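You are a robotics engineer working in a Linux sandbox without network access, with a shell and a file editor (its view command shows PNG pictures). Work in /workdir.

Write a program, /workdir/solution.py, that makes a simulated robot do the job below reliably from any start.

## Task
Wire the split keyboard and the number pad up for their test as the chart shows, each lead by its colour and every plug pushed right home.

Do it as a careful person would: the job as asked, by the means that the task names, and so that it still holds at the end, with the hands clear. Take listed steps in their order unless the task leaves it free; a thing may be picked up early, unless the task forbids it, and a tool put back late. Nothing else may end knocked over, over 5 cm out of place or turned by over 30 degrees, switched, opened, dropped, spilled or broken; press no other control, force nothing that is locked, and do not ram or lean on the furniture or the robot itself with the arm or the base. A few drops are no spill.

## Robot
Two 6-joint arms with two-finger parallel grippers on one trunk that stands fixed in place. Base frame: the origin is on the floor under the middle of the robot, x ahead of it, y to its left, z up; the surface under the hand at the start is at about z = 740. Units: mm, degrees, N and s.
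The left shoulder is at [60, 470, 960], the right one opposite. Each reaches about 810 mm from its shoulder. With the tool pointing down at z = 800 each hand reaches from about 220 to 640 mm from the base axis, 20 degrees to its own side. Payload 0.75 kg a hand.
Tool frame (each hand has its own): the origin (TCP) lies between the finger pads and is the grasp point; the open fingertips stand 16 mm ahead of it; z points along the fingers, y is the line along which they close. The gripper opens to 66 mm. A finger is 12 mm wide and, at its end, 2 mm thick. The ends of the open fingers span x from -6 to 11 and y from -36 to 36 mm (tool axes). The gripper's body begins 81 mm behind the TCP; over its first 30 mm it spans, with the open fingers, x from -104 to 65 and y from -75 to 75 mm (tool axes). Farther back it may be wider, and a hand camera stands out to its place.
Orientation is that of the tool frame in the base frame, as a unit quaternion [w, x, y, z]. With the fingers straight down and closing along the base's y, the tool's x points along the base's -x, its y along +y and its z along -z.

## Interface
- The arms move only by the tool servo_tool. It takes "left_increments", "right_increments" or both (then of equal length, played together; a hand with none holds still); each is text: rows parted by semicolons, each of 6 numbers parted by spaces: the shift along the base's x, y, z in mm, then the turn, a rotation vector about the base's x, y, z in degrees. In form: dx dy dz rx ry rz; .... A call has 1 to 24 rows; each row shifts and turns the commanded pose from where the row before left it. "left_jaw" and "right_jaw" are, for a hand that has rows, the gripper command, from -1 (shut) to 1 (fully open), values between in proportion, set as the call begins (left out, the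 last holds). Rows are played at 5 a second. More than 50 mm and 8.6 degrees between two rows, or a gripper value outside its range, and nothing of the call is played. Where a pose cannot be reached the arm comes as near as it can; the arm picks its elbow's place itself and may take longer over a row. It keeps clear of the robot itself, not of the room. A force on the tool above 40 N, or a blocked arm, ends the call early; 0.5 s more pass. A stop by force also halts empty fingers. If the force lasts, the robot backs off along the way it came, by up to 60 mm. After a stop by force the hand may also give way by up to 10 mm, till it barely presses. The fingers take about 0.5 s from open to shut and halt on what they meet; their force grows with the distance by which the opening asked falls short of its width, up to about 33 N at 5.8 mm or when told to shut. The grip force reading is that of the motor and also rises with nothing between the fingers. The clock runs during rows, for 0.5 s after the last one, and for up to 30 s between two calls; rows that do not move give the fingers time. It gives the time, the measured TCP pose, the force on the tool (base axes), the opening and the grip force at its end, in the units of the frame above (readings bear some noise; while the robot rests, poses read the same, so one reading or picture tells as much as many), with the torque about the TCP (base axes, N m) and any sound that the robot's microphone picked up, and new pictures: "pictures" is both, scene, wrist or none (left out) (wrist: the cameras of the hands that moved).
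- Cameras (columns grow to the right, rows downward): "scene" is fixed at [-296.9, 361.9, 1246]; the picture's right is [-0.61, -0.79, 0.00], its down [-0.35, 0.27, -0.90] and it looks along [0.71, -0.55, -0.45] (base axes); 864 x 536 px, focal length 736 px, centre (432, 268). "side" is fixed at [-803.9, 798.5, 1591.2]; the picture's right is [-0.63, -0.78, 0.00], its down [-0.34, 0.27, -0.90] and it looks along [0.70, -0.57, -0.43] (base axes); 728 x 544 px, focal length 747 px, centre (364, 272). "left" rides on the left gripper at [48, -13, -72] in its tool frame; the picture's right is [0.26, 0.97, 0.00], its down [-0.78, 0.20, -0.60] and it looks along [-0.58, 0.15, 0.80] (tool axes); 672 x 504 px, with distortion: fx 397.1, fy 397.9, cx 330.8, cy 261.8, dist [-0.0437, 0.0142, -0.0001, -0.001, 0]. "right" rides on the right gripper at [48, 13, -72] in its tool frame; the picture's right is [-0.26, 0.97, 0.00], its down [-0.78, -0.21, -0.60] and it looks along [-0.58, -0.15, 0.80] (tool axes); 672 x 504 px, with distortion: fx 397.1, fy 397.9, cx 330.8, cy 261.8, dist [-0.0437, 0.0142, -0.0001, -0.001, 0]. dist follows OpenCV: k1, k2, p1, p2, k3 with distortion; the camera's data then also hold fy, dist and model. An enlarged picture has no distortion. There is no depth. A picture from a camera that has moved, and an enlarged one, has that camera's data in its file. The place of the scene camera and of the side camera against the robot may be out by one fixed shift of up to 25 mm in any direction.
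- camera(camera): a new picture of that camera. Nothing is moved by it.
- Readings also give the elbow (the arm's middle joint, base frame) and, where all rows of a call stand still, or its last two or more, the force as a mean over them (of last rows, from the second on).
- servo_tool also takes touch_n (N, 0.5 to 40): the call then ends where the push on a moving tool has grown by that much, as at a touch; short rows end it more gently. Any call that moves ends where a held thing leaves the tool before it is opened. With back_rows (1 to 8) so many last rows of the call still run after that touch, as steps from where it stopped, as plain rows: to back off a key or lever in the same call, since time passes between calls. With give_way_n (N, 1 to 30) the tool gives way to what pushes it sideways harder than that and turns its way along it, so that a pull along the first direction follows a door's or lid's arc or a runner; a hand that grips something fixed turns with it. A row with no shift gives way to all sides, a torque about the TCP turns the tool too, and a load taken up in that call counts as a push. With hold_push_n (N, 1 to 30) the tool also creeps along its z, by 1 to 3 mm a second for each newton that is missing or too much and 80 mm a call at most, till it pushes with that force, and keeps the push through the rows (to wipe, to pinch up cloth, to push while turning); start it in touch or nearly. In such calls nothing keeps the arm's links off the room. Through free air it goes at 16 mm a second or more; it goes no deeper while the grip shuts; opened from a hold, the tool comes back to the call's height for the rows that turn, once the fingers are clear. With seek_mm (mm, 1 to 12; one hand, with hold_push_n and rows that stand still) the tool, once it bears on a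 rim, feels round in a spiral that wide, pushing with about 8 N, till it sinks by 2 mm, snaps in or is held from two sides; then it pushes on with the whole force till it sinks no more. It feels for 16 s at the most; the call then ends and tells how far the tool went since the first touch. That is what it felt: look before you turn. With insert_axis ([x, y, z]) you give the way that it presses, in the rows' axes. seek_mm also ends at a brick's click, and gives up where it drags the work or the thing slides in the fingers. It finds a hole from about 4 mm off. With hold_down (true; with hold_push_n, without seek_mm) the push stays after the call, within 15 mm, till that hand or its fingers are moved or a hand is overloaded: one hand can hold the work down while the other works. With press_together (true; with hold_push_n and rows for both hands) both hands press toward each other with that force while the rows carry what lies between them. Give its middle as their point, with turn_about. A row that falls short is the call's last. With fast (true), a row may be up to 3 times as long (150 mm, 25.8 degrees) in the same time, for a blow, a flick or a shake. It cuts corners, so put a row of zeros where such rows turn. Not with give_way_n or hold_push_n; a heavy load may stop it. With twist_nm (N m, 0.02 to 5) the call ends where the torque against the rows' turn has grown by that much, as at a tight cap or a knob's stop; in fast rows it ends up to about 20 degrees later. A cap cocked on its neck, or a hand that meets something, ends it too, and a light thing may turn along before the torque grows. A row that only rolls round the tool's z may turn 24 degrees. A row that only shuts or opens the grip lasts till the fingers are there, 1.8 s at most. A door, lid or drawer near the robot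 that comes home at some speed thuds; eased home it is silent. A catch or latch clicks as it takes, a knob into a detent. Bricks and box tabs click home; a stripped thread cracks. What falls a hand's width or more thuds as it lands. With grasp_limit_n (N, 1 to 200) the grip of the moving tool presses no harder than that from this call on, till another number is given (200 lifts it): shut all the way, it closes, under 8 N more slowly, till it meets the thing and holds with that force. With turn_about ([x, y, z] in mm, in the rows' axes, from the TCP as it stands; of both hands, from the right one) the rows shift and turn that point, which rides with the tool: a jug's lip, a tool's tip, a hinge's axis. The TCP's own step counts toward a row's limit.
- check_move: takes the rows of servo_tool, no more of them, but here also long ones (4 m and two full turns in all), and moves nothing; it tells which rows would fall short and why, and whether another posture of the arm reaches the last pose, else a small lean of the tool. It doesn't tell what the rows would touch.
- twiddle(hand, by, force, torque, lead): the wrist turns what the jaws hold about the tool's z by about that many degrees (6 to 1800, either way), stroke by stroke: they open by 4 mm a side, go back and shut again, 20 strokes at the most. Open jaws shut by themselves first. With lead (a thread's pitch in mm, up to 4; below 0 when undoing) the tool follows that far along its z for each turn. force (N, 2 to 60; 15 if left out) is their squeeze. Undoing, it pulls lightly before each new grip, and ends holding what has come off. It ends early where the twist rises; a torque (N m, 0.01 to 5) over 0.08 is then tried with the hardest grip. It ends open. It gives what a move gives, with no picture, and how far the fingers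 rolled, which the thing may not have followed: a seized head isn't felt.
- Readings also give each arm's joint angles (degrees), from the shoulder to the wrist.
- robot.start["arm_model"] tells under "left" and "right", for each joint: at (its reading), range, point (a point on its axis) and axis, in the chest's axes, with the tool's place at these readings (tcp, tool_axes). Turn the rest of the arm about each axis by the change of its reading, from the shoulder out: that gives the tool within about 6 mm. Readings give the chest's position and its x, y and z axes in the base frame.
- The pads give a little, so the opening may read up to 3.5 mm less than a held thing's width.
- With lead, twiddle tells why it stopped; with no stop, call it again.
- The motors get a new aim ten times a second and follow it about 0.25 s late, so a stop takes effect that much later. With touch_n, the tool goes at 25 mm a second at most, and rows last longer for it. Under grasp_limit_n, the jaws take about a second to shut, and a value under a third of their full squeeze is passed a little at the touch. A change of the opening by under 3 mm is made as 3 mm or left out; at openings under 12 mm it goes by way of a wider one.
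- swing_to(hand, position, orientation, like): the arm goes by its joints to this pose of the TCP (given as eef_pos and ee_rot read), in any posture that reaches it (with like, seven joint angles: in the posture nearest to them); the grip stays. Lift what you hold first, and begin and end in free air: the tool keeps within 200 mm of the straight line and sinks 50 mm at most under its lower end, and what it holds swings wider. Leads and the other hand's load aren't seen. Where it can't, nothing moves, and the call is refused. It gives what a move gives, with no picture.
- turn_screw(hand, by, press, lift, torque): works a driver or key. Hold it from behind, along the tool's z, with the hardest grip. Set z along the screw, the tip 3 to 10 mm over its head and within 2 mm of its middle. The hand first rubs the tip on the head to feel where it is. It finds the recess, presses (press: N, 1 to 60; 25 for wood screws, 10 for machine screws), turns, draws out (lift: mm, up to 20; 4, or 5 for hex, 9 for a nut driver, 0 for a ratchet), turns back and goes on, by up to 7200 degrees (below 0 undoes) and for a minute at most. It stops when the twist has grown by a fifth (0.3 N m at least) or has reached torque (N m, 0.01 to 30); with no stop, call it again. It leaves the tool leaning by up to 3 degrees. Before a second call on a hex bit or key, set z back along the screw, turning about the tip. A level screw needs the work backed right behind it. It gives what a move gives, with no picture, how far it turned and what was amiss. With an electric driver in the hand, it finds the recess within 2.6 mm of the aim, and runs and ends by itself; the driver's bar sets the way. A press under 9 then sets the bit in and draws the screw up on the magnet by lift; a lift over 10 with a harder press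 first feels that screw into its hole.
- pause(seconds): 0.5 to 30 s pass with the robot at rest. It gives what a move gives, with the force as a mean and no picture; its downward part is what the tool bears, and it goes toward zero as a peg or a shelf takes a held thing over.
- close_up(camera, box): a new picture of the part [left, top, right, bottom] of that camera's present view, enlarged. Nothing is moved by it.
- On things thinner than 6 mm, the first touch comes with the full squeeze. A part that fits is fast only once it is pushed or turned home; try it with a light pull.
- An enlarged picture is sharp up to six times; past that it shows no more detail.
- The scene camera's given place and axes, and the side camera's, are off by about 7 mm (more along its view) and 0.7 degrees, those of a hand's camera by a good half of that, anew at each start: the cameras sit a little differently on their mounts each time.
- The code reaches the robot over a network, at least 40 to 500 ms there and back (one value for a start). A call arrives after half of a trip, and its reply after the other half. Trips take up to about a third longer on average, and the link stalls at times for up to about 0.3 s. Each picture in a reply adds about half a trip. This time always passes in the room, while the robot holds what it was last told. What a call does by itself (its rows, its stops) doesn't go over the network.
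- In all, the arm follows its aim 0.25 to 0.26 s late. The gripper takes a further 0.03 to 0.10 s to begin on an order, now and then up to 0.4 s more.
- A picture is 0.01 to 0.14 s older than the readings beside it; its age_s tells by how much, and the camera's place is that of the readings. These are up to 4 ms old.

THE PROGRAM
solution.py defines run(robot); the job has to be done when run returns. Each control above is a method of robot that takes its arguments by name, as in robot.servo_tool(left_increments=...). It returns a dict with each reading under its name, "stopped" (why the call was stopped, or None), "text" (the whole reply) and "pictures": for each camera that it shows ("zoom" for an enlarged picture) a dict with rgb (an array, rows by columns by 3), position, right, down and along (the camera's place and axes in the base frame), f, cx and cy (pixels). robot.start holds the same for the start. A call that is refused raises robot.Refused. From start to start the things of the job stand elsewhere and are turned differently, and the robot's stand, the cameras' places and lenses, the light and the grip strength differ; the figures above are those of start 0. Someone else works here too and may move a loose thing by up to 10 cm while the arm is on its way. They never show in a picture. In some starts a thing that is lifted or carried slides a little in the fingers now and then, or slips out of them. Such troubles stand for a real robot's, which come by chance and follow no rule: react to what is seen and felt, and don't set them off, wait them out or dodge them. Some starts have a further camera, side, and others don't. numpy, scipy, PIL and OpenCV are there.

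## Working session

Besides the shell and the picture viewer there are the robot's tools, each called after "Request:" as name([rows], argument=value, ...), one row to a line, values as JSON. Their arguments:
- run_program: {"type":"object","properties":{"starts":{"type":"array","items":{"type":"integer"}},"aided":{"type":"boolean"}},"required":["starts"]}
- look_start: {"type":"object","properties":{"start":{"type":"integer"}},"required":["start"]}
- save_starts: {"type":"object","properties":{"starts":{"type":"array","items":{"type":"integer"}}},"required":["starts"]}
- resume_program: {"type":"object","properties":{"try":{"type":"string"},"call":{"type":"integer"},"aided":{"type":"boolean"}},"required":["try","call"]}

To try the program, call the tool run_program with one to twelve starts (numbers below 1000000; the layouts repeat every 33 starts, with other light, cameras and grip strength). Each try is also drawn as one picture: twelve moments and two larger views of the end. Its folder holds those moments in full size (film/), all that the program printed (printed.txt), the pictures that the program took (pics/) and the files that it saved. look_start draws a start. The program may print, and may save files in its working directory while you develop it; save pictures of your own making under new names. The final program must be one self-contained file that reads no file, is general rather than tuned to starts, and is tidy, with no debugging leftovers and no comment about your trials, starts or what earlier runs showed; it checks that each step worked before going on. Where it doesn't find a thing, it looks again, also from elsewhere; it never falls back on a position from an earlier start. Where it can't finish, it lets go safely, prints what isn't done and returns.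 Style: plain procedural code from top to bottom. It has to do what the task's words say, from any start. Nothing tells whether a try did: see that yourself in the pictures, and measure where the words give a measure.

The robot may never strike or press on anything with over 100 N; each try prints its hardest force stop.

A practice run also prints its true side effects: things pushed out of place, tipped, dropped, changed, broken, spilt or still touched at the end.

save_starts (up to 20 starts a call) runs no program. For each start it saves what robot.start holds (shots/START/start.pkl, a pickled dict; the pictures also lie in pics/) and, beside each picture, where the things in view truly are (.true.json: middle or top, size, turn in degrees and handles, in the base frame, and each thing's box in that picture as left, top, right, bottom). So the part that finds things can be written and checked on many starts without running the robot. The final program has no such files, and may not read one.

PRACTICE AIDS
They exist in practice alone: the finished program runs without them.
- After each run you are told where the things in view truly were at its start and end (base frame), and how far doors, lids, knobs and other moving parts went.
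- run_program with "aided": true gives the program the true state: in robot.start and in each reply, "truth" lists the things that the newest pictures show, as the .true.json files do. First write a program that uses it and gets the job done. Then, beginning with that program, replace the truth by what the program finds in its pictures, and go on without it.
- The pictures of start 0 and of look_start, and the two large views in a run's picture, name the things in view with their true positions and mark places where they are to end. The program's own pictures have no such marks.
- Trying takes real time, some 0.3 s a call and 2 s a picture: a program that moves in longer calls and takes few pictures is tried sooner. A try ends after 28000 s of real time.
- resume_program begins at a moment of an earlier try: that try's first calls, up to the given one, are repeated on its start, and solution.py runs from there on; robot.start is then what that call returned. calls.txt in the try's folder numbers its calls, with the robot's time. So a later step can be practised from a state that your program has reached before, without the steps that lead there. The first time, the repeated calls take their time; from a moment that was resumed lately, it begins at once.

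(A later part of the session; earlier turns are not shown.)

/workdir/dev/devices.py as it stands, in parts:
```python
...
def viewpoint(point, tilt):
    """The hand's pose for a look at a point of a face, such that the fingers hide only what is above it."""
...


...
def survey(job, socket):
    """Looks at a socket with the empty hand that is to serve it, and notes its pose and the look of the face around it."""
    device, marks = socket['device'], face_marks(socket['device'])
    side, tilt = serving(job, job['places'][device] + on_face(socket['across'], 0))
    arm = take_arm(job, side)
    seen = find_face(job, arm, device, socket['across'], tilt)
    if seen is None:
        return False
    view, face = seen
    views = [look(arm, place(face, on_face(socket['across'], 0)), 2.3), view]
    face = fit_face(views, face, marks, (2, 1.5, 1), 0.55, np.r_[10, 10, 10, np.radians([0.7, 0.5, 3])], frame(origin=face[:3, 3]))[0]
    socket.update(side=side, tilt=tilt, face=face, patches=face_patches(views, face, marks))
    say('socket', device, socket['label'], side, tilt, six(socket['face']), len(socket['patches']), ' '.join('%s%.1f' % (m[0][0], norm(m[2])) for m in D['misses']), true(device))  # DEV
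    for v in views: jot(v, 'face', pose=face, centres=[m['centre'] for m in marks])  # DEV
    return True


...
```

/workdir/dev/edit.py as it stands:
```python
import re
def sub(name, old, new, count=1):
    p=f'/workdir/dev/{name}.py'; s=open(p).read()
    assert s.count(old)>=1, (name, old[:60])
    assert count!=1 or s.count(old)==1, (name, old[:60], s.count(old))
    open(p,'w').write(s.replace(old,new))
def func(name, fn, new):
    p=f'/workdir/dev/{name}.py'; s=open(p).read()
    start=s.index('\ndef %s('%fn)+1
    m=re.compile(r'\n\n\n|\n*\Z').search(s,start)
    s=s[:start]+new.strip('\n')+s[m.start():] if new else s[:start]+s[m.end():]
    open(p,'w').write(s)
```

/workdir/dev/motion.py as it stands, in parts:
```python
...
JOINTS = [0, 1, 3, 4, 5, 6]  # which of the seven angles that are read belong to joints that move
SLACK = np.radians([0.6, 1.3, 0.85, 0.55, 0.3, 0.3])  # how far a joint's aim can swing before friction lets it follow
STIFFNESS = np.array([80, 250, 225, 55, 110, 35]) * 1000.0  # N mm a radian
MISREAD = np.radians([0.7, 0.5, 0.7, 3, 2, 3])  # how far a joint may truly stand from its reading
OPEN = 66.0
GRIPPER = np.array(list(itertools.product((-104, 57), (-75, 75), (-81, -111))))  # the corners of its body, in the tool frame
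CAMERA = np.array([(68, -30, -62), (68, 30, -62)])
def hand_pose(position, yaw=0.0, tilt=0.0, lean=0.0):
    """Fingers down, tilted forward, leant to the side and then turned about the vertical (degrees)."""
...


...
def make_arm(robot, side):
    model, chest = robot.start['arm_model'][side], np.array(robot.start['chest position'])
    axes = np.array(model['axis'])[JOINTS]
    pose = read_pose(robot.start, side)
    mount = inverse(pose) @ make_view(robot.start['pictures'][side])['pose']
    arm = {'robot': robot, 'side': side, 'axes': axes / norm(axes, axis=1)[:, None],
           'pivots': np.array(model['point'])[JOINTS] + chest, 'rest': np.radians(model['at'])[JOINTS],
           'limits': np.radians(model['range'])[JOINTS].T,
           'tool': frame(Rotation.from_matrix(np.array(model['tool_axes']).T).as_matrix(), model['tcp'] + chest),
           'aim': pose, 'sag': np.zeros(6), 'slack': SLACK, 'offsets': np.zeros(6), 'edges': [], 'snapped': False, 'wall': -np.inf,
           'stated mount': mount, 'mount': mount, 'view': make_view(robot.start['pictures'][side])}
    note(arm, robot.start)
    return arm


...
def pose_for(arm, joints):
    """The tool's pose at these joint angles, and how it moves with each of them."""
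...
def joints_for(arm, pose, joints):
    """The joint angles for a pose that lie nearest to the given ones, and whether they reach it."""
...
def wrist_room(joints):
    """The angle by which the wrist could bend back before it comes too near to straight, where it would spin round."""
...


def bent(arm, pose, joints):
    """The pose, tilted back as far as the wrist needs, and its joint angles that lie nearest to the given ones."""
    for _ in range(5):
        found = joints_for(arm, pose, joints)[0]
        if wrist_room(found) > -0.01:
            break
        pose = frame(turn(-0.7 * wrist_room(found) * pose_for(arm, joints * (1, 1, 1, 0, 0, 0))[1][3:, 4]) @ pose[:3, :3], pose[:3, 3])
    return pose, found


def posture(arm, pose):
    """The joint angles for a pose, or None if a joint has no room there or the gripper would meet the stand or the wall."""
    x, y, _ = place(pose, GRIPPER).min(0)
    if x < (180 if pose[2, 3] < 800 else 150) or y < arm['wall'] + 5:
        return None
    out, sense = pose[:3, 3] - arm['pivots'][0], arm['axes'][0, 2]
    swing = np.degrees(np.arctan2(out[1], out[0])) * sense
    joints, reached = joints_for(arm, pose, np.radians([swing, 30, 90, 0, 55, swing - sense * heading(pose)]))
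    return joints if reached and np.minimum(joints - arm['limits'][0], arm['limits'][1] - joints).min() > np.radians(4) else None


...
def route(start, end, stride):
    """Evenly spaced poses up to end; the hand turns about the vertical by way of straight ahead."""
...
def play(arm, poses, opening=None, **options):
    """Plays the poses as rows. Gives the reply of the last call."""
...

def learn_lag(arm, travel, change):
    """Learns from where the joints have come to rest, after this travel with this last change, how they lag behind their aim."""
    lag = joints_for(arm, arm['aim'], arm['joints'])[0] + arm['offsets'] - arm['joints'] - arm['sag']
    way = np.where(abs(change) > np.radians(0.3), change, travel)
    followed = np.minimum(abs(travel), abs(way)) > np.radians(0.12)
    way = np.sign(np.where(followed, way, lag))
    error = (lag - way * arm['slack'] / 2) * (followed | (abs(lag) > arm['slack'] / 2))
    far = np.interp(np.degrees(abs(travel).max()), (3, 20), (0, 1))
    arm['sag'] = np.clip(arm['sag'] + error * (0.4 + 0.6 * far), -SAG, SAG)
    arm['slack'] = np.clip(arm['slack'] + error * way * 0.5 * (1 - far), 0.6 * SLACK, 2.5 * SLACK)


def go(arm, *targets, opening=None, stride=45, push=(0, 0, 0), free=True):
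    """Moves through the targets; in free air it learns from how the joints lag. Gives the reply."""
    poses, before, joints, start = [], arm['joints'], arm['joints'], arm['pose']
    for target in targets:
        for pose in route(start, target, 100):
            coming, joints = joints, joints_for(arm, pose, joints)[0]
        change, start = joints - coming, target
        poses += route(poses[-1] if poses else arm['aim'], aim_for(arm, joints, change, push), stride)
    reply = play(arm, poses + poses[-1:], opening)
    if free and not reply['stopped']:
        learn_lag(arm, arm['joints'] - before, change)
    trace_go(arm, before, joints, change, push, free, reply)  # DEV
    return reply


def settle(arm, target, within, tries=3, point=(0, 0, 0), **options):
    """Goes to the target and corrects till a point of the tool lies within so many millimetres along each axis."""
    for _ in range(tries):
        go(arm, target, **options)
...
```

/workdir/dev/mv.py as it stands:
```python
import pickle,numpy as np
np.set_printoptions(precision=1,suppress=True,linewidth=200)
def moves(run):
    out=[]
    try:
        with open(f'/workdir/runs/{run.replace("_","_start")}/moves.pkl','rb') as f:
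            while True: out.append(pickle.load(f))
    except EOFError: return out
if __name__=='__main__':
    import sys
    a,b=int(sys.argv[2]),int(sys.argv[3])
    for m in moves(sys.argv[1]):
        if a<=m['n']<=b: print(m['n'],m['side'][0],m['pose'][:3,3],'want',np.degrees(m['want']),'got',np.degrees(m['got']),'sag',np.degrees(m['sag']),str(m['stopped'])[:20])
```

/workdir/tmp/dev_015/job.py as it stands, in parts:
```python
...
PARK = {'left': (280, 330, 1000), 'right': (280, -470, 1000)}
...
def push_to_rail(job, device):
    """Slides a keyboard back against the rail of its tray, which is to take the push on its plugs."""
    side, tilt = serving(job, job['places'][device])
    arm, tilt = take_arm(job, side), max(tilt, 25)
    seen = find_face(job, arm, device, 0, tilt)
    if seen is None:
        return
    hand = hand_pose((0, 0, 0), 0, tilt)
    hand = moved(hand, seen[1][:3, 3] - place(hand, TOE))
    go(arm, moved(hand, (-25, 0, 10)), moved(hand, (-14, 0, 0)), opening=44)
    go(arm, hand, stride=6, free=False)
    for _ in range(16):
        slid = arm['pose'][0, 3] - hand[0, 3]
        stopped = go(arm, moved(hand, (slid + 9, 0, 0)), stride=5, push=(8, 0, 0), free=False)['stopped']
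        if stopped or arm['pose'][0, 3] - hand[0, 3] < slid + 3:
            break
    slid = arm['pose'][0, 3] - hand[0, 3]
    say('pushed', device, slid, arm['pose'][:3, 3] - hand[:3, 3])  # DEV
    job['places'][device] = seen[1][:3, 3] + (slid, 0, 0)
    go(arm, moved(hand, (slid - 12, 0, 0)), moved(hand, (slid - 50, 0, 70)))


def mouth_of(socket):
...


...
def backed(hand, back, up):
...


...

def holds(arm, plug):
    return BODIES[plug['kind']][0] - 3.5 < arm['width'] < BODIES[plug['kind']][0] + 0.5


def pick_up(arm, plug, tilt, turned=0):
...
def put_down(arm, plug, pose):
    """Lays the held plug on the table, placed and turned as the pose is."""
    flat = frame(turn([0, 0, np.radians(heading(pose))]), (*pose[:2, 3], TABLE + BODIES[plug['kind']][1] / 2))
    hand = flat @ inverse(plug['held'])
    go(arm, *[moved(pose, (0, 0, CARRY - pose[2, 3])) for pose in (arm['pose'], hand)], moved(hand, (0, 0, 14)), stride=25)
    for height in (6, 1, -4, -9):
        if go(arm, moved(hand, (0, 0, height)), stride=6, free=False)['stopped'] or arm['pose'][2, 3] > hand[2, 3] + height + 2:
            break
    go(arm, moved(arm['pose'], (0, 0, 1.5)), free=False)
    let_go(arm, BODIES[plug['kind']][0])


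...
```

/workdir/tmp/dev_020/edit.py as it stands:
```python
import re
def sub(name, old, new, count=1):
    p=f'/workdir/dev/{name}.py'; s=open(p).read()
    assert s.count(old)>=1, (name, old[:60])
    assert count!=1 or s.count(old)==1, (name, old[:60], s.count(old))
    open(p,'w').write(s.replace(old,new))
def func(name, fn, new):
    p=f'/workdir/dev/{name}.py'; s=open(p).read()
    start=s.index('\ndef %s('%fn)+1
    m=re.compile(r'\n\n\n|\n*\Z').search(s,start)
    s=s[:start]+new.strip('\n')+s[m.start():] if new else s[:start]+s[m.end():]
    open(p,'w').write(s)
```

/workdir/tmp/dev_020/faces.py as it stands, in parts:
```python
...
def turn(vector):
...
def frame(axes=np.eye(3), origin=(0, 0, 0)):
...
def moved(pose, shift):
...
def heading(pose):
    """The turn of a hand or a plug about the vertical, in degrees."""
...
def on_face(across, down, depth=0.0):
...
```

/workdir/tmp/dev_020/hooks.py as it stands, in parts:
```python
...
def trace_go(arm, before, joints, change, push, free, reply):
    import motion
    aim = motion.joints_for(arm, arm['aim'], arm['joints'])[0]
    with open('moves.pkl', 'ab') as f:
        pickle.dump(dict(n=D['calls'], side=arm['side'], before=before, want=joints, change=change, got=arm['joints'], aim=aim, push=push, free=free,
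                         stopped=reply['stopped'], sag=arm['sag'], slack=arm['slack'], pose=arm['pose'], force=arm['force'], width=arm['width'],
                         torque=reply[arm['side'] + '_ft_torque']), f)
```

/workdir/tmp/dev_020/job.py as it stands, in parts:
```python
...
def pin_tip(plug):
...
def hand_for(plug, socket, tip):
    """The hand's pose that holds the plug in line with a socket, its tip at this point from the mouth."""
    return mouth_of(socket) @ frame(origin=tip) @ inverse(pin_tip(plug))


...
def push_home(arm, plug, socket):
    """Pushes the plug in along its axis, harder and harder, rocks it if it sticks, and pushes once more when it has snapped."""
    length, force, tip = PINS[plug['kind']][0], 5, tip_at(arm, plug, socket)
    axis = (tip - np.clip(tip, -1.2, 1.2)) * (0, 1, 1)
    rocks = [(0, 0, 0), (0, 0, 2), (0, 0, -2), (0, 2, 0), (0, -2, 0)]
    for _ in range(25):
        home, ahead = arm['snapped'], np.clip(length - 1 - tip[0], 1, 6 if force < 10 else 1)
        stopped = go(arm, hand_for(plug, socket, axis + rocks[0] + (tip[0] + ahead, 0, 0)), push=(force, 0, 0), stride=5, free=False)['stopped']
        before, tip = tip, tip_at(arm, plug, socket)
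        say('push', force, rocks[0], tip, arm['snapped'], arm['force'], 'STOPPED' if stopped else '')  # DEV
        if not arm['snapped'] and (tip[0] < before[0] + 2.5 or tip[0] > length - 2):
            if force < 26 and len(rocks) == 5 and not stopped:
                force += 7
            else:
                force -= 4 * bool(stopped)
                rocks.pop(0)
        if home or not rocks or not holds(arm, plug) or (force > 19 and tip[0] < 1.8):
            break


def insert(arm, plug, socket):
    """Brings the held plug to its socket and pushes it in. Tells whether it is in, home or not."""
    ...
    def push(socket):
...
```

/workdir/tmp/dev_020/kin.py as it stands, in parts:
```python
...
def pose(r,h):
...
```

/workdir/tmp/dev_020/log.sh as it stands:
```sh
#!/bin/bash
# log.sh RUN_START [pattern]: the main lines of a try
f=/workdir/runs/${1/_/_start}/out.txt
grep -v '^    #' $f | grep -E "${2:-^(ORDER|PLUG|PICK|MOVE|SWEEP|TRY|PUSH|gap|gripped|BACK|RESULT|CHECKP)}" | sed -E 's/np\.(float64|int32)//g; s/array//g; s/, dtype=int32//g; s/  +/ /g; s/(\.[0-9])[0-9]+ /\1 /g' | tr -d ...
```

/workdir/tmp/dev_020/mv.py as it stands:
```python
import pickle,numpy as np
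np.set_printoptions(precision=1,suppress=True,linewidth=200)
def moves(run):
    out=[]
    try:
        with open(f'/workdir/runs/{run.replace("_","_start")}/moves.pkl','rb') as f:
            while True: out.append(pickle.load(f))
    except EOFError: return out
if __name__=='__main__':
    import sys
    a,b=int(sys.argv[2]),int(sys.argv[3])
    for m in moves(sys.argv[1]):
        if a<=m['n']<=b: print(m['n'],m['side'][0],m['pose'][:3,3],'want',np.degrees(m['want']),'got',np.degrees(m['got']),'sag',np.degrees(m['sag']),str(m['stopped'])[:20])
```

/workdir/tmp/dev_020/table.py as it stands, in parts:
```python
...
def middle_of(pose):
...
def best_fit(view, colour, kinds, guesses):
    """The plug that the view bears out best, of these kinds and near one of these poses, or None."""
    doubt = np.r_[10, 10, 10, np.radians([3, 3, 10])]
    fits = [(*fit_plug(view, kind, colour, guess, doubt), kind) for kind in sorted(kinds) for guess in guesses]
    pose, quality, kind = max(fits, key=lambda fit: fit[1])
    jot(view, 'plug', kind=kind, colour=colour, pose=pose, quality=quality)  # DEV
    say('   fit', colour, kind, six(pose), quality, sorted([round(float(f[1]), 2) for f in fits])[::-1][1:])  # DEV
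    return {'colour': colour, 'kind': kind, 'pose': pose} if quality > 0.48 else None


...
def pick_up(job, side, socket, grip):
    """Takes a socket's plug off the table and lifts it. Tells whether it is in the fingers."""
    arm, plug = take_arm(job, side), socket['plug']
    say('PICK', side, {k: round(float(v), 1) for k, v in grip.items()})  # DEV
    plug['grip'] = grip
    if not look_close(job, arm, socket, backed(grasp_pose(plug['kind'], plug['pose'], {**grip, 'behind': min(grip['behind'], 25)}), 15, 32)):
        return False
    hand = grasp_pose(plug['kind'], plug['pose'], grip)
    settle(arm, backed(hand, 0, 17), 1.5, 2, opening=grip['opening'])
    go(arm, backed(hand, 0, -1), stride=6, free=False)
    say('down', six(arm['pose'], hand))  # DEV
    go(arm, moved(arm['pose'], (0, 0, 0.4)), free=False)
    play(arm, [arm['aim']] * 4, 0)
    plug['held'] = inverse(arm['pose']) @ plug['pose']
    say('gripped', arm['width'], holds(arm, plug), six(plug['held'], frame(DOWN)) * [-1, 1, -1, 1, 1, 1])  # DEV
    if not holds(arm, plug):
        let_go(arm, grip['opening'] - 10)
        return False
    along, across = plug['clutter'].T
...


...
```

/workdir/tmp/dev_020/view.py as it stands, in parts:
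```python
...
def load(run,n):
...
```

```bash
cd /workdir/dev && cat > d14.py <<'EOF'
import sys,types; sys.path.insert(0,'/workdir/tmp/dev_020')
from motion import *
from mv import moves
s=pickle.load(open('/workdir/shots/0/start.pkl','rb'))
def replay(run,side,mode,G,gain0=0.4):
    arm=make_arm(types.SimpleNamespace(start=s),side); sag=np.zeros(6); slack=SLACK.copy(); out=[]
    for m in moves(run):
        if m['side']!=side or not m['free'] or m['stopped'] or np.any(m['push']) or abs(m['got'][3])>2.2: continue
        got=m['got']; pose,J=pose_for(arm,got); aim=pose_for(arm,m['aim'])[0]; travel=got-m['before']; change=m['change']
        grav=J[2]*G/STIFFNESS
        if mode=='joint': lag=m['aim']-got-sag-grav
        else:
            A=frame(aim[:3,:3]@turn(-sag[3:]),aim[:3,3]-sag[:3]); lag=joints_for(arm,A,got)[0]-got-grav
        way=np.where(abs(change)>np.radians(0.3),change,travel)
        followed=np.minimum(abs(travel),abs(way))>np.radians(0.12)
        way=np.sign(np.where(followed,way,lag))
        error=(lag-way*slack/2)*(followed|(abs(lag)>slack/2))
        far=np.interp(np.degrees(abs(travel).max()),(3,20),(0,1))
        e=J@error
        if mode=='joint': sag=sag+error*(gain0+(1-gain0)*far)
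        else: sag=sag+np.r_[e[:3],e[3:]@pose[:3,:3]]*(gain0+(1-gain0)*far)
        slack=np.clip(slack+error*way*0.5*(1-far),0.6*SLACK,2.5*SLACK)
        out.append((far,norm(e[:3]),np.degrees(norm(e[3:]))))
    return np.array(out)
for mode,G in (('joint',0),('joint',7),('cart',0),('cart',4),('cart',7),('cart',10)):
    R=np.vstack([replay(run,side,mode,G) for run in ['020_9','020_30','020_4'] for side in ('left','right')])
    print(mode,G,*['| %s n=%d pos %s rot %s'%(n,k.sum(),np.percentile(R[k,1],[50,90]).round(1),np.percentile(R[k,2],[50,90]).round(1)) for n,k in (('big',R[:,0]>0.9),('mid',(R[:,0]>0)&(R[:,0]<=0.9)),('small',R[:,0]==0))])
EOF
python d14.py
```

```text
joint 0 | big n=420 pos [ 5.8 16.6] rot [1.4 2.7] | mid n=370 pos [2.6 5.6] rot [0.5 1. ] | small n=166 pos [1.8 7.3] rot [0.4 1. ]
joint 7 | big n=420 pos [ 5.7 14.3] rot [1.4 2.9] | mid n=370 pos [2.7 5.8] rot [0.5 1. ] | small n=166 pos [1.9 7.3] rot [0.4 1. ]
cart 0 | big n=420 pos [ 4.7 13.7] rot [1.2 2.4] | mid n=370 pos [2.5 5.2] rot [0.5 0.9] | small n=166 pos [1.9 7.9] rot [0.4 1.1]
cart 4 | big n=420 pos [3.8 9.6] rot [1.  1.7] | mid n=370 pos [2.3 4.8] rot [0.5 0.9] | small n=166 pos [1.7 7.9] rot [0.4 1.1]
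cart 7 | big n=420 pos [3.4 8. ] rot [0.8 1.4] | mid n=370 pos [2.1 4.8] rot [0.5 0.9] | small n=166 pos [1.7 7.7] rot [0.4 1. ]
cart 10 | big n=420 pos [3.5 7.4] rot [0.7 1.3] | mid n=370 pos [2.1 5.1] rot [0.5 0.9] | small n=166 pos [1.7 7.7] rot [0.4 1.1]
```

```bash
cd /workdir/dev && cat > d15.py <<'EOF'
import sys,types; sys.path.insert(0,'/workdir/tmp/dev_020')
from motion import *
from mv import moves
s=pickle.load(open('/workdir/shots/0/start.pkl','rb'))
def replay(run,side,G=8.5,gain0=0.4):
    arm=make_arm(types.SimpleNamespace(start=s),side); sag=np.zeros(6); slack=SLACK.copy(); out=[]; seg=[]
    for m in moves(run):
        if m['side']!=side: continue
        if m['stopped']:
            if seg: print('   ',len(seg),(np.median(seg,0)*[1,1,1,57,57,57]).round(1),'sd',(np.std(seg,0)*[1,1,1,57,57,57]).round(1))
            print('  stop',m['n'],str(m['stopped'])[:50]); seg=[]
        if not m['free'] or m['stopped'] or np.any(m['push']) or abs(m['got'][3])>2.2: continue
        got=m['got']; pose,J=pose_for(arm,got); aim=pose_for(arm,m['aim'])[0]; travel=got-m['before']; change=m['change']
        grav=J[2]*G/STIFFNESS
        A=frame(aim[:3,:3]@turn(-sag[3:]),aim[:3,3]-sag[:3]); lag=joints_for(arm,A,got)[0]-got-grav
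        way=np.where(abs(change)>np.radians(0.3),change,travel)
        followed=np.minimum(abs(travel),abs(way))>np.radians(0.12)
        way=np.sign(np.where(followed,way,lag))
        error=(lag-way*slack/2)*(followed|(abs(lag)>slack/2))
        far=np.interp(np.degrees(abs(travel).max()),(3,20),(0,1))
        e=J@error
        sag=sag+np.r_[e[:3],e[3:]@pose[:3,:3]]*(gain0+(1-gain0)*far)
        slack=np.clip(slack+error*way*0.5*(1-far),0.6*SLACK,2.5*SLACK)
        seg.append(sag)
    if seg: print('   ',len(seg),(np.median(seg,0)*[1,1,1,57,57,57]).round(1),'sd',(np.std(seg,0)*[1,1,1,57,57,57]).round(1), 'slack',np.degrees(slack))
for run in ['020_9','020_30','020_4']:
    for side in ('left','right'): print(run,side); replay(run,side)
EOF
python d15.py; grep -n -B3 -A3 -i "stopped\|force above\|blocked" ../runs/020_start30/out.txt | cut -c1-220 | head -60
```

```text
020_9 left
    93 [ 1.2  1.8 -8.9 -1.1  1.1 -0.1] sd [2.3 1.7 2.5 0.2 0.3 0.2] slack [0.4 1.9 1.5 0.5 0.2 0.7]
020_9 right
    178 [-0.5 -1.1 -5.2  0.9  1.   0.2] sd [1.9 2.7 2.2 0.2 0.3 0.3] slack [0.4 1.  1.4 0.3 0.4 0.2]
020_30 left
    96 [  3.8  -1.5 -11.1  -1.3   1.3  -0.1] sd [2.1 1.4 1.5 0.2 0.3 0.3] slack [0.5 1.6 1.1 0.4 0.4 0.4]
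020_30 right
    72 [-0.5 -0.6 -5.4  0.9  0.9  0.1] sd [1.5 0.9 1.6 0.2 0.3 0.3]
  stop 257 stopped in row 2 (right hand): the force on the to
    6 [-4.4 -1.4 -4.6  0.5  1.   0.3] sd [1.  1.  0.3 0.2 0.2 0.4]
  stop 273 stopped in row 4 (right hand): the force on the to
    6 [-1.9 -0.1 -2.9  0.6 -0.4  0.2] sd [0.8 1.4 0.6 0.3 0.1 0.7]
  stop 291 stopped in row 5 (right hand): the force on the to
    53 [-2.6 -0.9 -4.6  0.6 -0.1 -0.2] sd [1.5 1.  1.7 0.2 0.3 0.3]
  stop 582 True
    47 [ -1.5  -1.  -10.9   1.6   0.9  -0.1] sd [1.4 1.3 1.9 0.1 0.4 0.3] slack [0.4 1.3 1.1 0.3 0.2 0.3]
020_4 left
    85 [-0.4 -0.9 -9.5 -1.3  0.3  0.1] sd [3.3 2.8 2.4 0.2 0.8 0.3]
  stop 905 stopped in row 2 (left hand): the force on the too
    14 [ -5.2   3.7 -12.8  -1.2   1.7   0.1] sd [0.8 1.  1.7 0.2 0.4 0.3]
  stop 948 stopped in row 2 (left hand): the force on the too
    13 [ -4.    3.1 -16.5  -1.5   1.4   0.2] sd [1.1 1.1 1.9 0.2 0.2 0.4] slack [0.7 1.1 1.2 0.3 0.3 0.3]
020_4 right
    73 [-0.8 -0.8 -7.5  0.4  1.   0.1] sd [1.5 1.3 1.6 0.2 0.4 0.3]
  stop 257 stopped in row 3 (right hand): the force on the to
    13 [-6.4 -0.7 -8.6  0.6  1.6 -0.1] sd [1.1 0.9 0.8 0.1 0.3 0.2]
  stop 299 stopped in row 3 (right hand): the force on the to
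    35 [-6.3 -1.2 -6.7  0.1  1.7 -0.1] sd [ 3.2 13.8  3.1  1.2  0.7  1. ]
  stop 399 stopped in row 7 (right hand): the force on the to
  stop 401 stopped in row 5 (right hand): the force on the to
    1 [-19.6  49.8   1.1  -4.2  -0.5  -4. ] sd [0. 0. 0. 0. 0. 0.]
  stop 409 stopped in row 6 (right hand): the force on the to
  stop 410 stopped in row 23 (right hand): the arm was blocke
  stop 411 stopped in row 10 (right hand): the arm was blocke
  stop 414 stopped in row 14 (right hand): the arm was blocke
  stop 415 stopped in row 15 (right hand): the arm was blocke
  stop 416 stopped in row 15 (right hand): the arm was blocke
  stop 418 stopped in row 3 (right hand): the force on the to
    17 [-30.3  87.7  13.4  -7.3  -2.7  -6.9] sd [ 6.6 18.1  5.2  1.6  0.8  1.3]
  stop 474 stopped in row 6 (right hand): the force on the to
  stop 475 stopped in row 21 (right hand): the arm was blocke
  stop 476 stopped in row 21 (right hand): the arm was blocke
  stop 477 stopped in row 19 (right hand): the arm was blocke
  stop 478 stopped in row 18 (right hand): the arm was blocke
  stop 479 stopped in row 19 (right hand): the arm was blocke
  stop 481 stopped in row 16 (right hand): the arm was blocke
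  stop 482 stopped in row 10 (right hand): the arm was blocke
  stop 485 stopped in row 8 (right hand): the arm was blocked
  stop 486 stopped in row 12 (right hand): the arm was blocke
  stop 488 stopped in row 3 (right hand): the arm was blocked
  stop 489 stopped in row 4 (right hand): the arm was blocked
  stop 491 stopped in row 6 (right hand): the arm was blocked
  stop 492 stopped in row 5 (right hand): the force on the to
  stop 495 stopped in row 4 (right hand): the force on the to
  stop 497 stopped in row 4 (right hand): the force on the to
  stop 500 stopped in row 4 (right hand): the force on the to
  stop 502 stopped in row 9 (right hand): the arm was blocked
    111 [ -2.7  -6.3 -16.4   1.7   0.8  -0.6] sd [1.6 5.3 2.7 0.5 0.4 0.5]
  stop 1007 True
  stop 1010 True
    43 [ -4.4  -0.9 -11.3  -0.9   1.3   0.6] sd [1.1 1.4 3.2 0.1 0.2 0.3] slack [0.6 1.3 0.6 0.4 0.3 0.4]
335-push 19 (0, 0, 0) [28.98 -0.66  3.73] False [-16.4  -0.1   1.4] 
336-    #256 r 5 at [ 399.6 -400.   792.8] aim [29.54  3.58 14.68] F [-31.  -3.  10.] w 13.70  heard: snap t446/486
337-push 26 (0, 0, 0) [32.58 -0.92  3.28] True [-31.1  -3.4   9.5] 
338:    #257 r 2 at [ 399.7 -400.   791.6] aim [0. 0. 0.] F [-1.  2.  3.] w 13.70  stopped in row 2 (right hand): the force on the tool passed its limit at 40 N (the reading t448/488
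339:push 26 (0, 0, 0) [32.59 -0.36  1.67] True [-0.6  1.6  3. ] STOPPED
340-TRY large jack microphone right 20 home True [32.59 -0.36  1.67]
341-    #258 r 2 at [ 399.6 -399.8  791.8] aim [ 2.97  0.67 -0.64] F [-8. -2.  4.] w 13.70  t449/490
342-    #259 r 2 at [ 400.8 -398.6  792.2] aim [ 1.77 -0.53 -1.04] F [-6. -1.  2.] w 26.50  t451/491
--
359-    #270 r 19 at [ 257.3 -447.6  785.8] aim [-4.1  -0.72 -4.97] F [ 2. -1.  3.] w 44.50  t470/506
360-   fit black power [ 258.97 -484.22  740.5     2.42   -6.54  -86.23] 0.74 [0.16, 0.12]
361-    #272 r 2 at [ 257.8 -469.2  767.9] aim [-4.26 -2.26 -4.85] F [0. 1. 3.] w 24.60  t472/508
362:    #273 r 4 at [ 257.8 -469.2  756.4] aim [0. 0. 0.] F [-1.  1.  6.] w 24.60  stopped in row 4 (right hand): the force on the tool passed its limit at 49 N (the reading t474/509
363-down [-0.71 -0.17 -5.88 -0.51 -0.37  0.31]
364-    #274 r 2 at [ 258.7 -469.4  756.6] aim [-0.31 -0.47 -0.48] F [ 4.  1. -5.] w 24.60  t476/510
365-    #275 r 4 at [ 259.4 -469.4  756.7] aim [-1.01 -0.47 -0.58] F [ 5.  1. -1.] w 10.50  t478/512
--
382-    #288 r 20 at [ 277.1 -460.7  808.8] aim [-3.03 -0.01 -3.55] F [1. 2. 4.] w 44.50  t506/536
383-   fit black power [ 277.96 -503.71  738.39   -1.63   -3.17  -79.87] 0.76 [0.31, 0.19]
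384-    #290 r 3 at [ 273.8 -486.8  765.3] aim [-2.9  -0.41 -2.45] F [2. 1. 3.] w 24.60  t508/539
385:    #291 r 5 at [ 272.8 -487.2  756.3] aim [0. 0. 0.] F [-2.  3.  6.] w 25.00  stopped in row 5 (right hand): the force on the tool passed its limit at 56 N (the reading t511/540
386-down [-3.51 -2.18 -6.16  0.25 -1.48  0.46]
387-    #292 r 2 at [ 271.1 -487.6  757.4] aim [3.78 1.76 0.74] F [-1. -2. -3.] w 24.60  t512/541
388-    #293 r 4 at [ 272.3 -487.1  758.3] aim [ 2.58  1.26 -0.16] F [ 0. -1. -0.] w 10.50  t514/542
```

```bash
cd /workdir/runs/020_start30; ls | head -20; grep -n -i "passed its limit" calls.txt printed.txt | cut -c1-600 | head; sed -n '270,275p;288,293p' calls.txt | cut -c1-420
```

```text
calls.txt
cp_0134_white_tester.pkl
cp_0217_white_microphone.pkl
cp_0263_black_supply.pkl
cp_0320_black_tester.pkl
cp_0379_red_right_half.pkl
cp_0471_red_left_half.pkl
cp_0514_yellow_tester.pkl
cp_0553_yellow_number_pad.pkl
cp_0619_blue_tester.pkl
cp_0688_blue_left_half.pkl
cp_0749_white_tester.pkl
cp_0753_white_microphone.pkl
cp_0756_black_supply.pkl
cp_0759_black_tester.pkl
cp_0762_red_right_half.pkl
cp_0766_red_left_half.pkl
cp_0769_yellow_tester.pkl
cp_0773_yellow_number_pad.pkl
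cp_0776_blue_tester.pkl
270 469.7 s servo_tool
271 470.2 s close_up
272 472.1 s servo_tool
273 474.2 s servo_tool
274 475.8 s servo_tool
275 477.8 s servo_tool
288 505.7 s servo_tool
289 506.2 s close_up
290 508.2 s servo_tool
291 510.6 s servo_tool
292 512.1 s servo_tool
293 514.1 s servo_tool
```

```bash
cd /workdir/dev && cat > /tmp/e2.py <<'EOF'
from edit import *
sub('motion', "MISREAD =", "WEIGHT = np.array([0, 0, 8.5])  # the joints sag as under this load on the tool\nMISREAD =")
sub('motion', "SLACK = np.radians([0.6, 1.3, 0.85, 0.55, 0.3, 0.3])", "SLACK = np.radians([0.5, 1.3, 0.9, 0.45, 0.35, 0.35])")
sub('motion', "'sag': np.zeros(6)", "'drift': np.zeros(6)")
func('motion', 'aim_for', '''
def drifted(pose, drift):
    """A pose shifted along the base's axes and turned about its own."""
    return frame(pose[:3, :3] @ turn(drift[3:]), pose[:3, 3] + drift[:3])


def aim_for(arm, joints, change, push=(0, 0, 0)):
    """What to command so that the soft joints, coming by this change, rest at these angles and give this push."""
    sag = (WEIGHT + push) @ pose_for(arm, joints)[1][:3] / STIFFNESS
    way = np.clip(change / np.radians(0.08), -1, 1)
    return drifted(pose_for(arm, joints - arm['offsets'] + sag + way * arm['slack'] / 2)[0], arm['drift'])
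''')
func('motion', 'learn_lag', '''
def learn_lag(arm, travel, change):
    """Learns from where the joints have come to rest, after this travel with this last change, how they lag behind their aim."""
    slope = pose_for(arm, arm['joints'])[1]
    aim = joints_for(arm, drifted(arm['aim'], -arm['drift']), arm['joints'])[0] + arm['offsets']
    lag = aim - arm['joints'] - WEIGHT @ slope[:3] / STIFFNESS
    way = np.where(abs(change) > np.radians(0.3), change, travel)
    followed = np.minimum(abs(travel), abs(way)) > np.radians(0.12)
    way = np.sign(np.where(followed, way, lag))
    error = (lag - way * arm['slack'] / 2) * (followed | (abs(lag) > arm['slack'] / 2))
    far = np.interp(np.degrees(abs(travel).max()), (3, 20), (0, 1))
    drift = arm['drift'] + np.r_[slope[:3] @ error, slope[3:] @ error @ arm['pose'][:3, :3]] * (0.4 + 0.6 * far)
    arm['drift'] = np.clip(drift, -DRIFT, DRIFT)
    arm['slack'] = np.clip(arm['slack'] + error * way * 0.5 * (1 - far), 0.6 * SLACK, 2.5 * SLACK)
''')
sub('motion', "OPEN = 66.0\n", "DRIFT = np.r_[14, 14, 24, np.radians([3.5] * 3)]  # the most by which the aim that the robot holds may differ from the one counted\nOPEN = 66.0\n")
func('motion', 'go', '''
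def go(arm, *targets, opening=None, stride=45, push=(0, 0, 0), free=True):
    """Moves through the targets; in free air it learns from how the joints lag. Gives the reply."""
    poses, before, joints, start = [arm['aim']], arm['joints'], arm['joints'], arm['pose']
    for target in targets:
        path = joints
        for pose in route(start, target, 100):
            coming, joints = joints, bent(arm, pose, joints)[1]
        change, start = joints - coming, target
        for pose in route(poses[-1], aim_for(arm, joints, change, push), stride):
            pose, path = bent(arm, pose, path)
            poses += route(poses[-1], pose, 49)
    reply = play(arm, poses[1:] + poses[-1:], opening)
    if free and not reply['stopped']:
        learn_lag(arm, arm['joints'] - before, change)
    trace_go(arm, before, joints, change, push, free, reply)  # DEV
    return reply
''')
sub('motion', "pose_for(arm, joints * (1, 1, 1, 0, 0, 0))[1][3:, 4]", "pose_for(arm, found)[1][3:, 2]")
sub('hooks', "sag=arm['sag']", "sag=arm['drift'], offsets=arm['offsets']")
sub('hooks', "l[:90]", "l[:330]")
EOF
PYTHONPATH=. python /tmp/e2.py; sed -n '/^def bent/,/^def posture/p' motion.py
```

```text
def bent(arm, pose, joints):
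    """The pose, tilted back as far as the wrist needs, and its joint angles that lie nearest to the given ones."""
    for _ in range(5):
        found = joints_for(arm, pose, joints)[0]
        if wrist_room(found) > -0.01:
            break
        pose = frame(turn(-0.7 * wrist_room(found) * pose_for(arm, found)[1][3:, 2]) @ pose[:3, :3], pose[:3, 3])
    return pose, found


def posture(arm, pose):
```

```bash
cd /workdir/dev && cat > /tmp/e3.py <<'EOF'
from edit import *
sub('motion', "or y < arm['wall'] + 5:", "or y < arm['wall'] + 5 or abs(heading(pose)) > 160:")
func('devices', 'serving', '''
def serving(job, point, leans=(0,)):
    """The arm, tilt and lean for work on a point near the faces: an arm that is stretched out, or a straight wrist, is hard to steer."""
    def merit(choice):
        side, tilt, lean = choice
        poses = (hand_pose(point + (-45, 0, 10), 0, tilt + 6, lean), hand_pose(point + (-20, 0, 10), 0, tilt, lean), viewpoint(point, tilt))
        postures = [posture(job['arms'][side], pose) for pose in poses]
        if any(joints is None for joints in postures):
            return -200 - tilt - abs(lean) - abs(point[1] - PARK[side][1])
        bend, room = np.degrees([min(joints[2] for joints in postures), wrist_room(postures[0])])
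        return min(bend, 70) + min(room, 3) - 0.4 * tilt - 0.2 * abs(lean) + 8 * (side == 'left')

    return max(itertools.product(PARK, (20, 25, 30), leans), key=merit)
''')
sub('devices', "side, tilt = serving(job, job['places'][device])", "side, tilt, _ = serving(job, job['places'][device])")
sub('devices', "side, tilt = serving(job, job['places'][device] + on_face(socket['across'], 0))", "leans = (0,) if 'usb' in socket['kind'] else (0, -6, 6, -12, 12, -18, 18)\n    side, tilt, lean = serving(job, job['places'][device] + on_face(socket['across'], 0), leans)")
sub('devices', "socket.update(side=side, tilt=tilt, face=face", "socket.update(side=side, tilt=tilt, lean=lean, face=face")
sub('devices', "side, tilt, six(socket['face'])", "side, tilt, lean, six(socket['face'])")
sub('job', "return mouth_of(socket) @ frame(origin=tip) @ inverse(pin_tip(plug))", "return mouth_of(socket) @ frame(turn([np.radians(socket['lean']), 0, 0]), tip) @ inverse(pin_tip(plug))")
sub('job', """            if force < 26 and len(rocks) == 5 and not stopped:
                force += 7
            else:
                force -= 4 * bool(stopped)
                rocks.pop(0)""", """            if force < 26 and len(rocks) == 5 and not stopped:
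                force += 7
            else:
                force = max(5, force - 4 * bool(stopped))
                rocks.pop(0)""")
func('table', 'holds', '''
def holds(arm, plug):
    return -4.5 < arm['width'] - plug['grip']['width'] < (0.5 if plug['grip']['behind'] < BODY else 1.5)
''')
sub('table', """    go(arm, backed(hand, 0, -1), stride=6, free=False)
    say('down'""", """    if norm(arm['pose'][:3, 3] - backed(hand, 0, 17)[:3, 3]) > 9:
        return False
    go(arm, backed(hand, 0, -3.5), stride=3.5, free=False)
    say('down'""")
sub('table', "moved(hand, (0, 0, height)), stride=6, free=False)", "moved(hand, (0, 0, height)), stride=3, free=False)")
sub('table', "    go(arm, hand, stride=6, free=False)\n    say('set down'", "    go(arm, hand, stride=3.5, free=False)\n    say('set down'")
sub('table', "if quality > 0.48 else None", "if quality > 0.48 and abs(middle_of(pose)[2] - TABLE - 8) < 19 else None")
EOF
PYTHONPATH=. python /tmp/e3.py
cat > d16.py <<'EOF'
import sys,types,glob; sys.path.insert(0,'/workdir/dev')
from job import *
s=pickle.load(open('/workdir/shots/0/start.pkl','rb'))
for run in ['020_start0','020_start9','020_start30','020_start4']:
    job,_=pickle.load(open(sorted(glob.glob(f'/workdir/runs/{run}/cp_*'))[0],'rb'))
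    job['arms']={side:make_arm(types.SimpleNamespace(start=s),side) for side in PARK}
    print(run,[(k['device'][:4],np.int32(mouth_of(k)[:2,3]).tolist(),k['side'][0],k['tilt'],serving(job,mouth_of(k)[:3,3],(0,) if 'usb' in k['kind'] else (0,-6,6,-12,12,-18,18))) for k in job['sockets']])
arm=job['arms']['right']
a,b=hand_pose((290,-380,800),0,25),hand_pose((290,-560,800),0,25)
j=posture(arm,hand_pose((290,-380,800),0,5))
for p in route(a,b,20):
    q,j=bent(arm,p,j); print(np.degrees(j).round(0),np.degrees(gap(p,q)[3:]).round(1),np.degrees(wrist_room(j)).round(1))
EOF
python d16.py; ls ../runs/020_start4/cp_*; ./log.sh 020_4 | sed -n 1,60p
```

```text
020_start0 [('test', [470, -301], 'r', 20, ('right', 20, 0)), ('micr', [469, -446], 'r', 20, ('right', 20, -6)), ('test', [469, -350], 'r', 20, ('right', 20, 0)), ('supp', [469, -547], 'r', 20, ('right', 20, 0)), ('righ', [454, 131], 'l', 20, ('left', 20, 0)), ('left', [472, 58], 'l', 20, ('left', 20, 0)), ('numb', [470, -113], 'r', 20, ('right', 20, 0)), ('test', [469, -205], 'r', 20, ('right', 20, 0)), ('left', [468, -6], 'r', 30, ('left', 30, 0)), ('test', [469, -253], 'r', 20, ('right', 20, 0))]
020_start9 [('test', [569, -254], 'r', 20, ('right', 20, 0)), ('micr', [570, -397], 'r', 20, ('right', 20, 0)), ('test', [569, -302], 'r', 20, ('right', 20, 0)), ('supp', [570, -497], 'r', 20, ('right', 20, 0)), ('righ', [550, 194], 'l', 20, ('left', 20, 0)), ('left', [568, 117], 'l', 30, ('left', 25, -6)), ('numb', [571, -67], 'r', 30, ('right', 30, 0)), ('test', [569, -158], 'r', 20, ('right', 20, 0)), ('left', [566, 46], 'l', 30, ('left', 30, 0)), ('test', [569, -206], 'r', 20, ('right', 20, 0))]
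020_start30 [('test', [417, -252], 'r', 20, ('right', 20, 0)), ('micr', [420, -397], 'r', 20, ('right', 20, -6)), ('test', [418, -301], 'r', 20, ('right', 20, 0)), ('supp', [421, -500], 'r', 20, ('right', 20, 6)), ('righ', [403, 194], 'l', 20, ('left', 20, 0)), ('left', [420, 111], 'l', 20, ('left', 20, 0)), ('numb', [418, -63], 'r', 20, ('right', 20, 0)), ('test', [416, -156], 'r', 20, ('right', 20, 0)), ('left', [420, 41], 'l', 20, ('left', 20, 0)), ('test', [417, -205], 'r', 20, ('right', 20, 0))]
020_start4 [('test', [521, -302], 'r', 20, ('right', 20, 0)), ('micr', [520, -445], 'r', 20, ('right', 20, -6)), ('test', [521, -350], 'r', 20, ('right', 20, 0)), ('supp', [520, -545], 'r', 20, ('right', 20, 0)), ('righ', [522, 128], 'l', 20, ('left', 20, 0)), ('left', [513, 51], 'l', 30, ('left', 25, -6)), ('numb', [521, -113], 'r', 20, ('right', 20, 0)), ('test', [521, -206], 'r', 20, ('right', 20, 0)), ('left', [519, -14], 'r', 30, ('right', 30, 0)), ('test', [521, -254], 'r', 20, ('right', 20, 0))]
[ 26.  -1. 160. -98.  11. 122.] [ 0. -0.  0.] 8.8
[  20.   -2.  161. -109.    9.  127.] [ 0. -0.  0.] 0.4
[ 14.  -3. 159. -57.   7.  70.] [ 1.   4.5 -0.5] 1.1
[  7.  -3. 158. -20.   9.  26.] [ 0.9  7.8 -0.4] 1.6
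[ -0.  -3. 157.   0.  10.  -0.] [ 0.  9. -0.] 1.7
[ -7.  -3. 158.  20.   9. -26.] [-0.9  7.8  0.4] 1.6
[-14.  -3. 159.  57.   7. -70.] [-1.   4.5  0.5] 1.1
[ -20.   -2.  161.  109.    9. -127.] [ 0. -0.  0.] 0.4
[ -26.   -1.  160.   98.   11. -122.] [ 0. -0.  0.] 8.8
[ -32.    0.  158.   89.   13. -119.] [ 0. -0.  0.] 17.9
../runs/020_start4/cp_0201_white_tester.pkl
../runs/020_start4/cp_0263_white_microphone.pkl
../runs/020_start4/cp_0305_blue_left_half.pkl
../runs/020_start4/cp_0348_blue_tester.pkl
../runs/020_start4/cp_0634_black_supply.pkl
../runs/020_start4/cp_0678_black_tester.pkl
../runs/020_start4/cp_0764_red_right_half.pkl
../runs/020_start4/cp_0911_red_left_half.pkl
../runs/020_start4/cp_0954_yellow_tester.pkl
../runs/020_start4/cp_0997_yellow_number_pad.pkl
../runs/020_start4/cp_1052_white_tester.pkl
../runs/020_start4/cp_1091_white_microphone.pkl
../runs/020_start4/cp_1094_blue_left_half.pkl
../runs/020_start4/cp_1097_blue_tester.pkl
../runs/020_start4/cp_1100_black_supply.pkl
../runs/020_start4/cp_1103_black_tester.pkl
../runs/020_start4/cp_1106_red_right_half.pkl
../runs/020_start4/cp_1110_red_left_half.pkl
../runs/020_start4/cp_1113_yellow_tester.pkl
../runs/020_start4/cp_1117_yellow_number_pad.pkl
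../runs/020_start4/cp_1120_white_tester.pkl
../runs/020_start4/cp_1123_white_microphone.pkl
../runs/020_start4/cp_1126_blue_left_half.pkl
../runs/020_start4/cp_1129_blue_tester.pkl
../runs/020_start4/cp_1132_black_supply.pkl
../runs/020_start4/cp_1135_black_tester.pkl
../runs/020_start4/cp_1138_red_right_half.pkl
../runs/020_start4/cp_1142_red_left_half.pkl
../runs/020_start4/cp_1145_yellow_tester.pkl
../runs/020_start4/cp_1149_yellow_number_pad.pkl
ORDER [white, blue, black, red, yellow] [[1.6 3.0 0. 0. 0. ]
CHECKPOINT 201 white tester
PLUG white large jack [ 477.4 -237.0 749.2 2.8 2.4 91.4 ] tester room 43.32
MOVE to [ 385. -264.6 749.2 0. 0. 90. ]
PICK right {behind: 39.0, tilt: 5.0, lean: -8.0, turned: 0.0, width: 5.5, opening: 18.5, aside: 0.0, squeeze: 0.0}
gripped 4.3 True [-35.8 -0.8 14.9 9.4 7.4 -0.44]
PLUG white large jack [ 375.2 -260.2 748.4 -2.4 -0.2 119.95] tester room 138.73
PICK right {behind: 17.0, tilt: 20.0, lean: 0.0, turned: 0.0, width: 14.8, opening: 27.8, aside: 0.0, squeeze: 0.0}
gripped 13.6 True [-13.8 -0.3 16.7 -1.6 20.5 0.43]
TRY large jack tester right 20 home True [30.2 0.3 1.33]
gap large jack [-0.1 0.0 0.7 0.2 0.2 -0.28] 0.7 [(0.71, ([-0.1, 0.1, 0.7])), (0.7, ([-0.2, 0.1, 0.8])), (0.7, ([-0.3, 0.1, 0.9]))]
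RESULT white tester True
CHECKPOINT 263 white microphone
PLUG white large jack [ 461.0 -555.8 748.7 -0.8 -1.1 -77.55] microphone room 62.31
PICK right {behind: 17.0, tilt: 20.0, lean: 0.0, turned: 0.0, width: 14.8, opening: 27.8, aside: 0.0, squeeze: 0.0}
gripped 13.6 True [-12.5 -0.7 16.7 2.4 20.2 -0.28]
TRY large jack microphone right 20 home True [30.3 -0.7 1.1 ]
gap large jack [-0.0 0.0 0.3 0.1 0.4 -0.44] 0.6 [(0.68, ([-0. , 0. , 0.3])), (0.69, ([-0.1, 0. , 0.4])), (0.68, ([-0.1, 0. , 0.4]))]
RESULT white microphone True
CHECKPOINT 305 blue left half
PLUG blue narrow usb [349.9 106.2 744.4 -0.4 1.8 102.65] left half room 167.96
PICK right {behind: 17.0, tilt: 30.0, lean: 0.0, turned: 0.0, width: 15.0, opening: 24.5, aside: -1.8, squeeze: 5.5}
gripped 13.9 True [-9.2 4.0 24.1 1.6 30.4 -0.19]
TRY narrow usb left half right 30 home True [ 6.9 -1.1 -0.08]
gap narrow usb [ 2.2 -0.4 -0.8 -0.2 0.2 -0.25] 0.8 [(0.85, ([ 2. , -0.4, -0.6])), (0.85, ([ 2.2, -0.5, -0.8])), (0.85, ([ 2.3, -0.5, -0.8]))]
RESULT blue left half True
CHECKPOINT 348 blue tester
PLUG blue wide usb [ 456.4 -385.7 744.6 -2.0 -0.5 -82.83] tester room 66.02
MOVE to [ 416.7 -372.5 744.2 0. 0. -82.85]
PICK right {behind: 24.0, tilt: 5.0, lean: 0.0, turned: 0.0, width: 16.0, opening: 28.0, aside: -0.5, squeeze: 1.5}
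gripped 14.9 True [-19.2 0.7 15.6 -0.3 5.7 0.04]
PLUG blue wide usb [ 419.3 -372.9 744.6 -2.6 0.9 -80.85] tester room 103.66
PICK right {behind: 17.0, tilt: 20.0, lean: 0.0, turned: 0.0, width: 16.0, opening: 29.0, aside: 0.0, squeeze: 0.0}
gripped 14.9 True [-13.3 1.8 18.4 0.6 19.3 0.88]
TRY wide usb tester right 20 home False [ 0.7 -7.3 -4.01]
TRY wide usb tester right 20 home False [ 0.1 -7.5 -1.04]
TRY wide usb tester right 20 home False [ 4.4 -2.7 -1.24]
gap wide usb [-7.8 0.0 -0.2 0.1 0.8 0.64] 0.1 [(0.1, ([ 0.3, -0.1, 0. ])), (0.1, ([ 0.2, -0.2, 0.1])), (0.14, ([-7.9, 0. , -0.2]))]
PLUG blue wide usb [ 448.7 -296.8 746.5 -0.5 1.1 -35.23] tester room 83.56
PICK right {behind: 13.0, tilt: 20.0, lean: 0.0, turned: 0.0, width: 16.0, opening: 25.5, aside: 1.8, squeeze: 4.0}
gripped 0.0 False [-63.8 -73.4 47.3 -7.3 19.7 -8.57]
PLUG blue wide usb [ 446.0 -295.7 744.7 -0.1 -0.7 -34.77] tester room 86.36
MOVE to [ 396.5 -326.6 744.5 0. 0. -34.77]
PICK right {behind: 47.0, tilt: 20.0, lean: 0.0, turned: 0.0, width: 5.5, opening: 18.5, aside: 0.0, squeeze: 0.0}
gripped 1.9 False [-40.1 -3.4 28.8 -0.3 19.4 -0.01]
PLUG blue wide usb [ 448.3 -293.7 744.0 -1. -0.4 -34.65] tester room 84.02
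MOVE to [ 396.5 -306.6 743.8 0. 0. -34.66]
PICK right {behind: 24.0, tilt: 30.0, lean: 0.0, turned: 0.0, width: 16.0, opening: 25.5, aside: -1.8, squeeze: 6.0}
gripped 15.2 True [-14.6 -1.3 27.1 -0.8 28.6 0.24]
BACK OUT
PLUG blue wide usb [ 396.7 -309.6 748.0 -11.4 0.1 -40.72] tester room 134.72
PICK right {behind: 17.0, tilt: 20.0, lean: 0.0, turned: 0.0, width: 16.0, opening: 25.5, aside: 1.8, squeeze: 5.5}
gripped 0.0 False [-10.2 -3.2 21.3 -3.5 25.3 0.45]
PLUG blue wide usb [ 397.8 -311. 744.6 0.4 0.0 -45.2 ] tester room 132.93
MOVE to [ 424.8 -288.6 744.6 0. 0. -45.2 ]
PICK right {behind: 39.0, tilt: 20.0, lean: 0.0, turned: 0.0, width: 5.5, opening: 15.0, aside: 1.8, squeeze: 5.2}
gripped 0.0 False [-27.9 -3.5 31.7 3.1 18.7 -0.25]
PLUG blue wide usb [ 401.3 -313.1 743.3 -0.1 -0.7 -48.41] tester room 128.78
MOVE to [ 409.2 -269.1 743.1 0. 0. -48.41]
PICK right {behind: 17.0, tilt: 20.0, lean: 0.0, turned: 0.0, width: 16.0, opening: 29.0, aside: 0.0, squeeze: 0.0}
```

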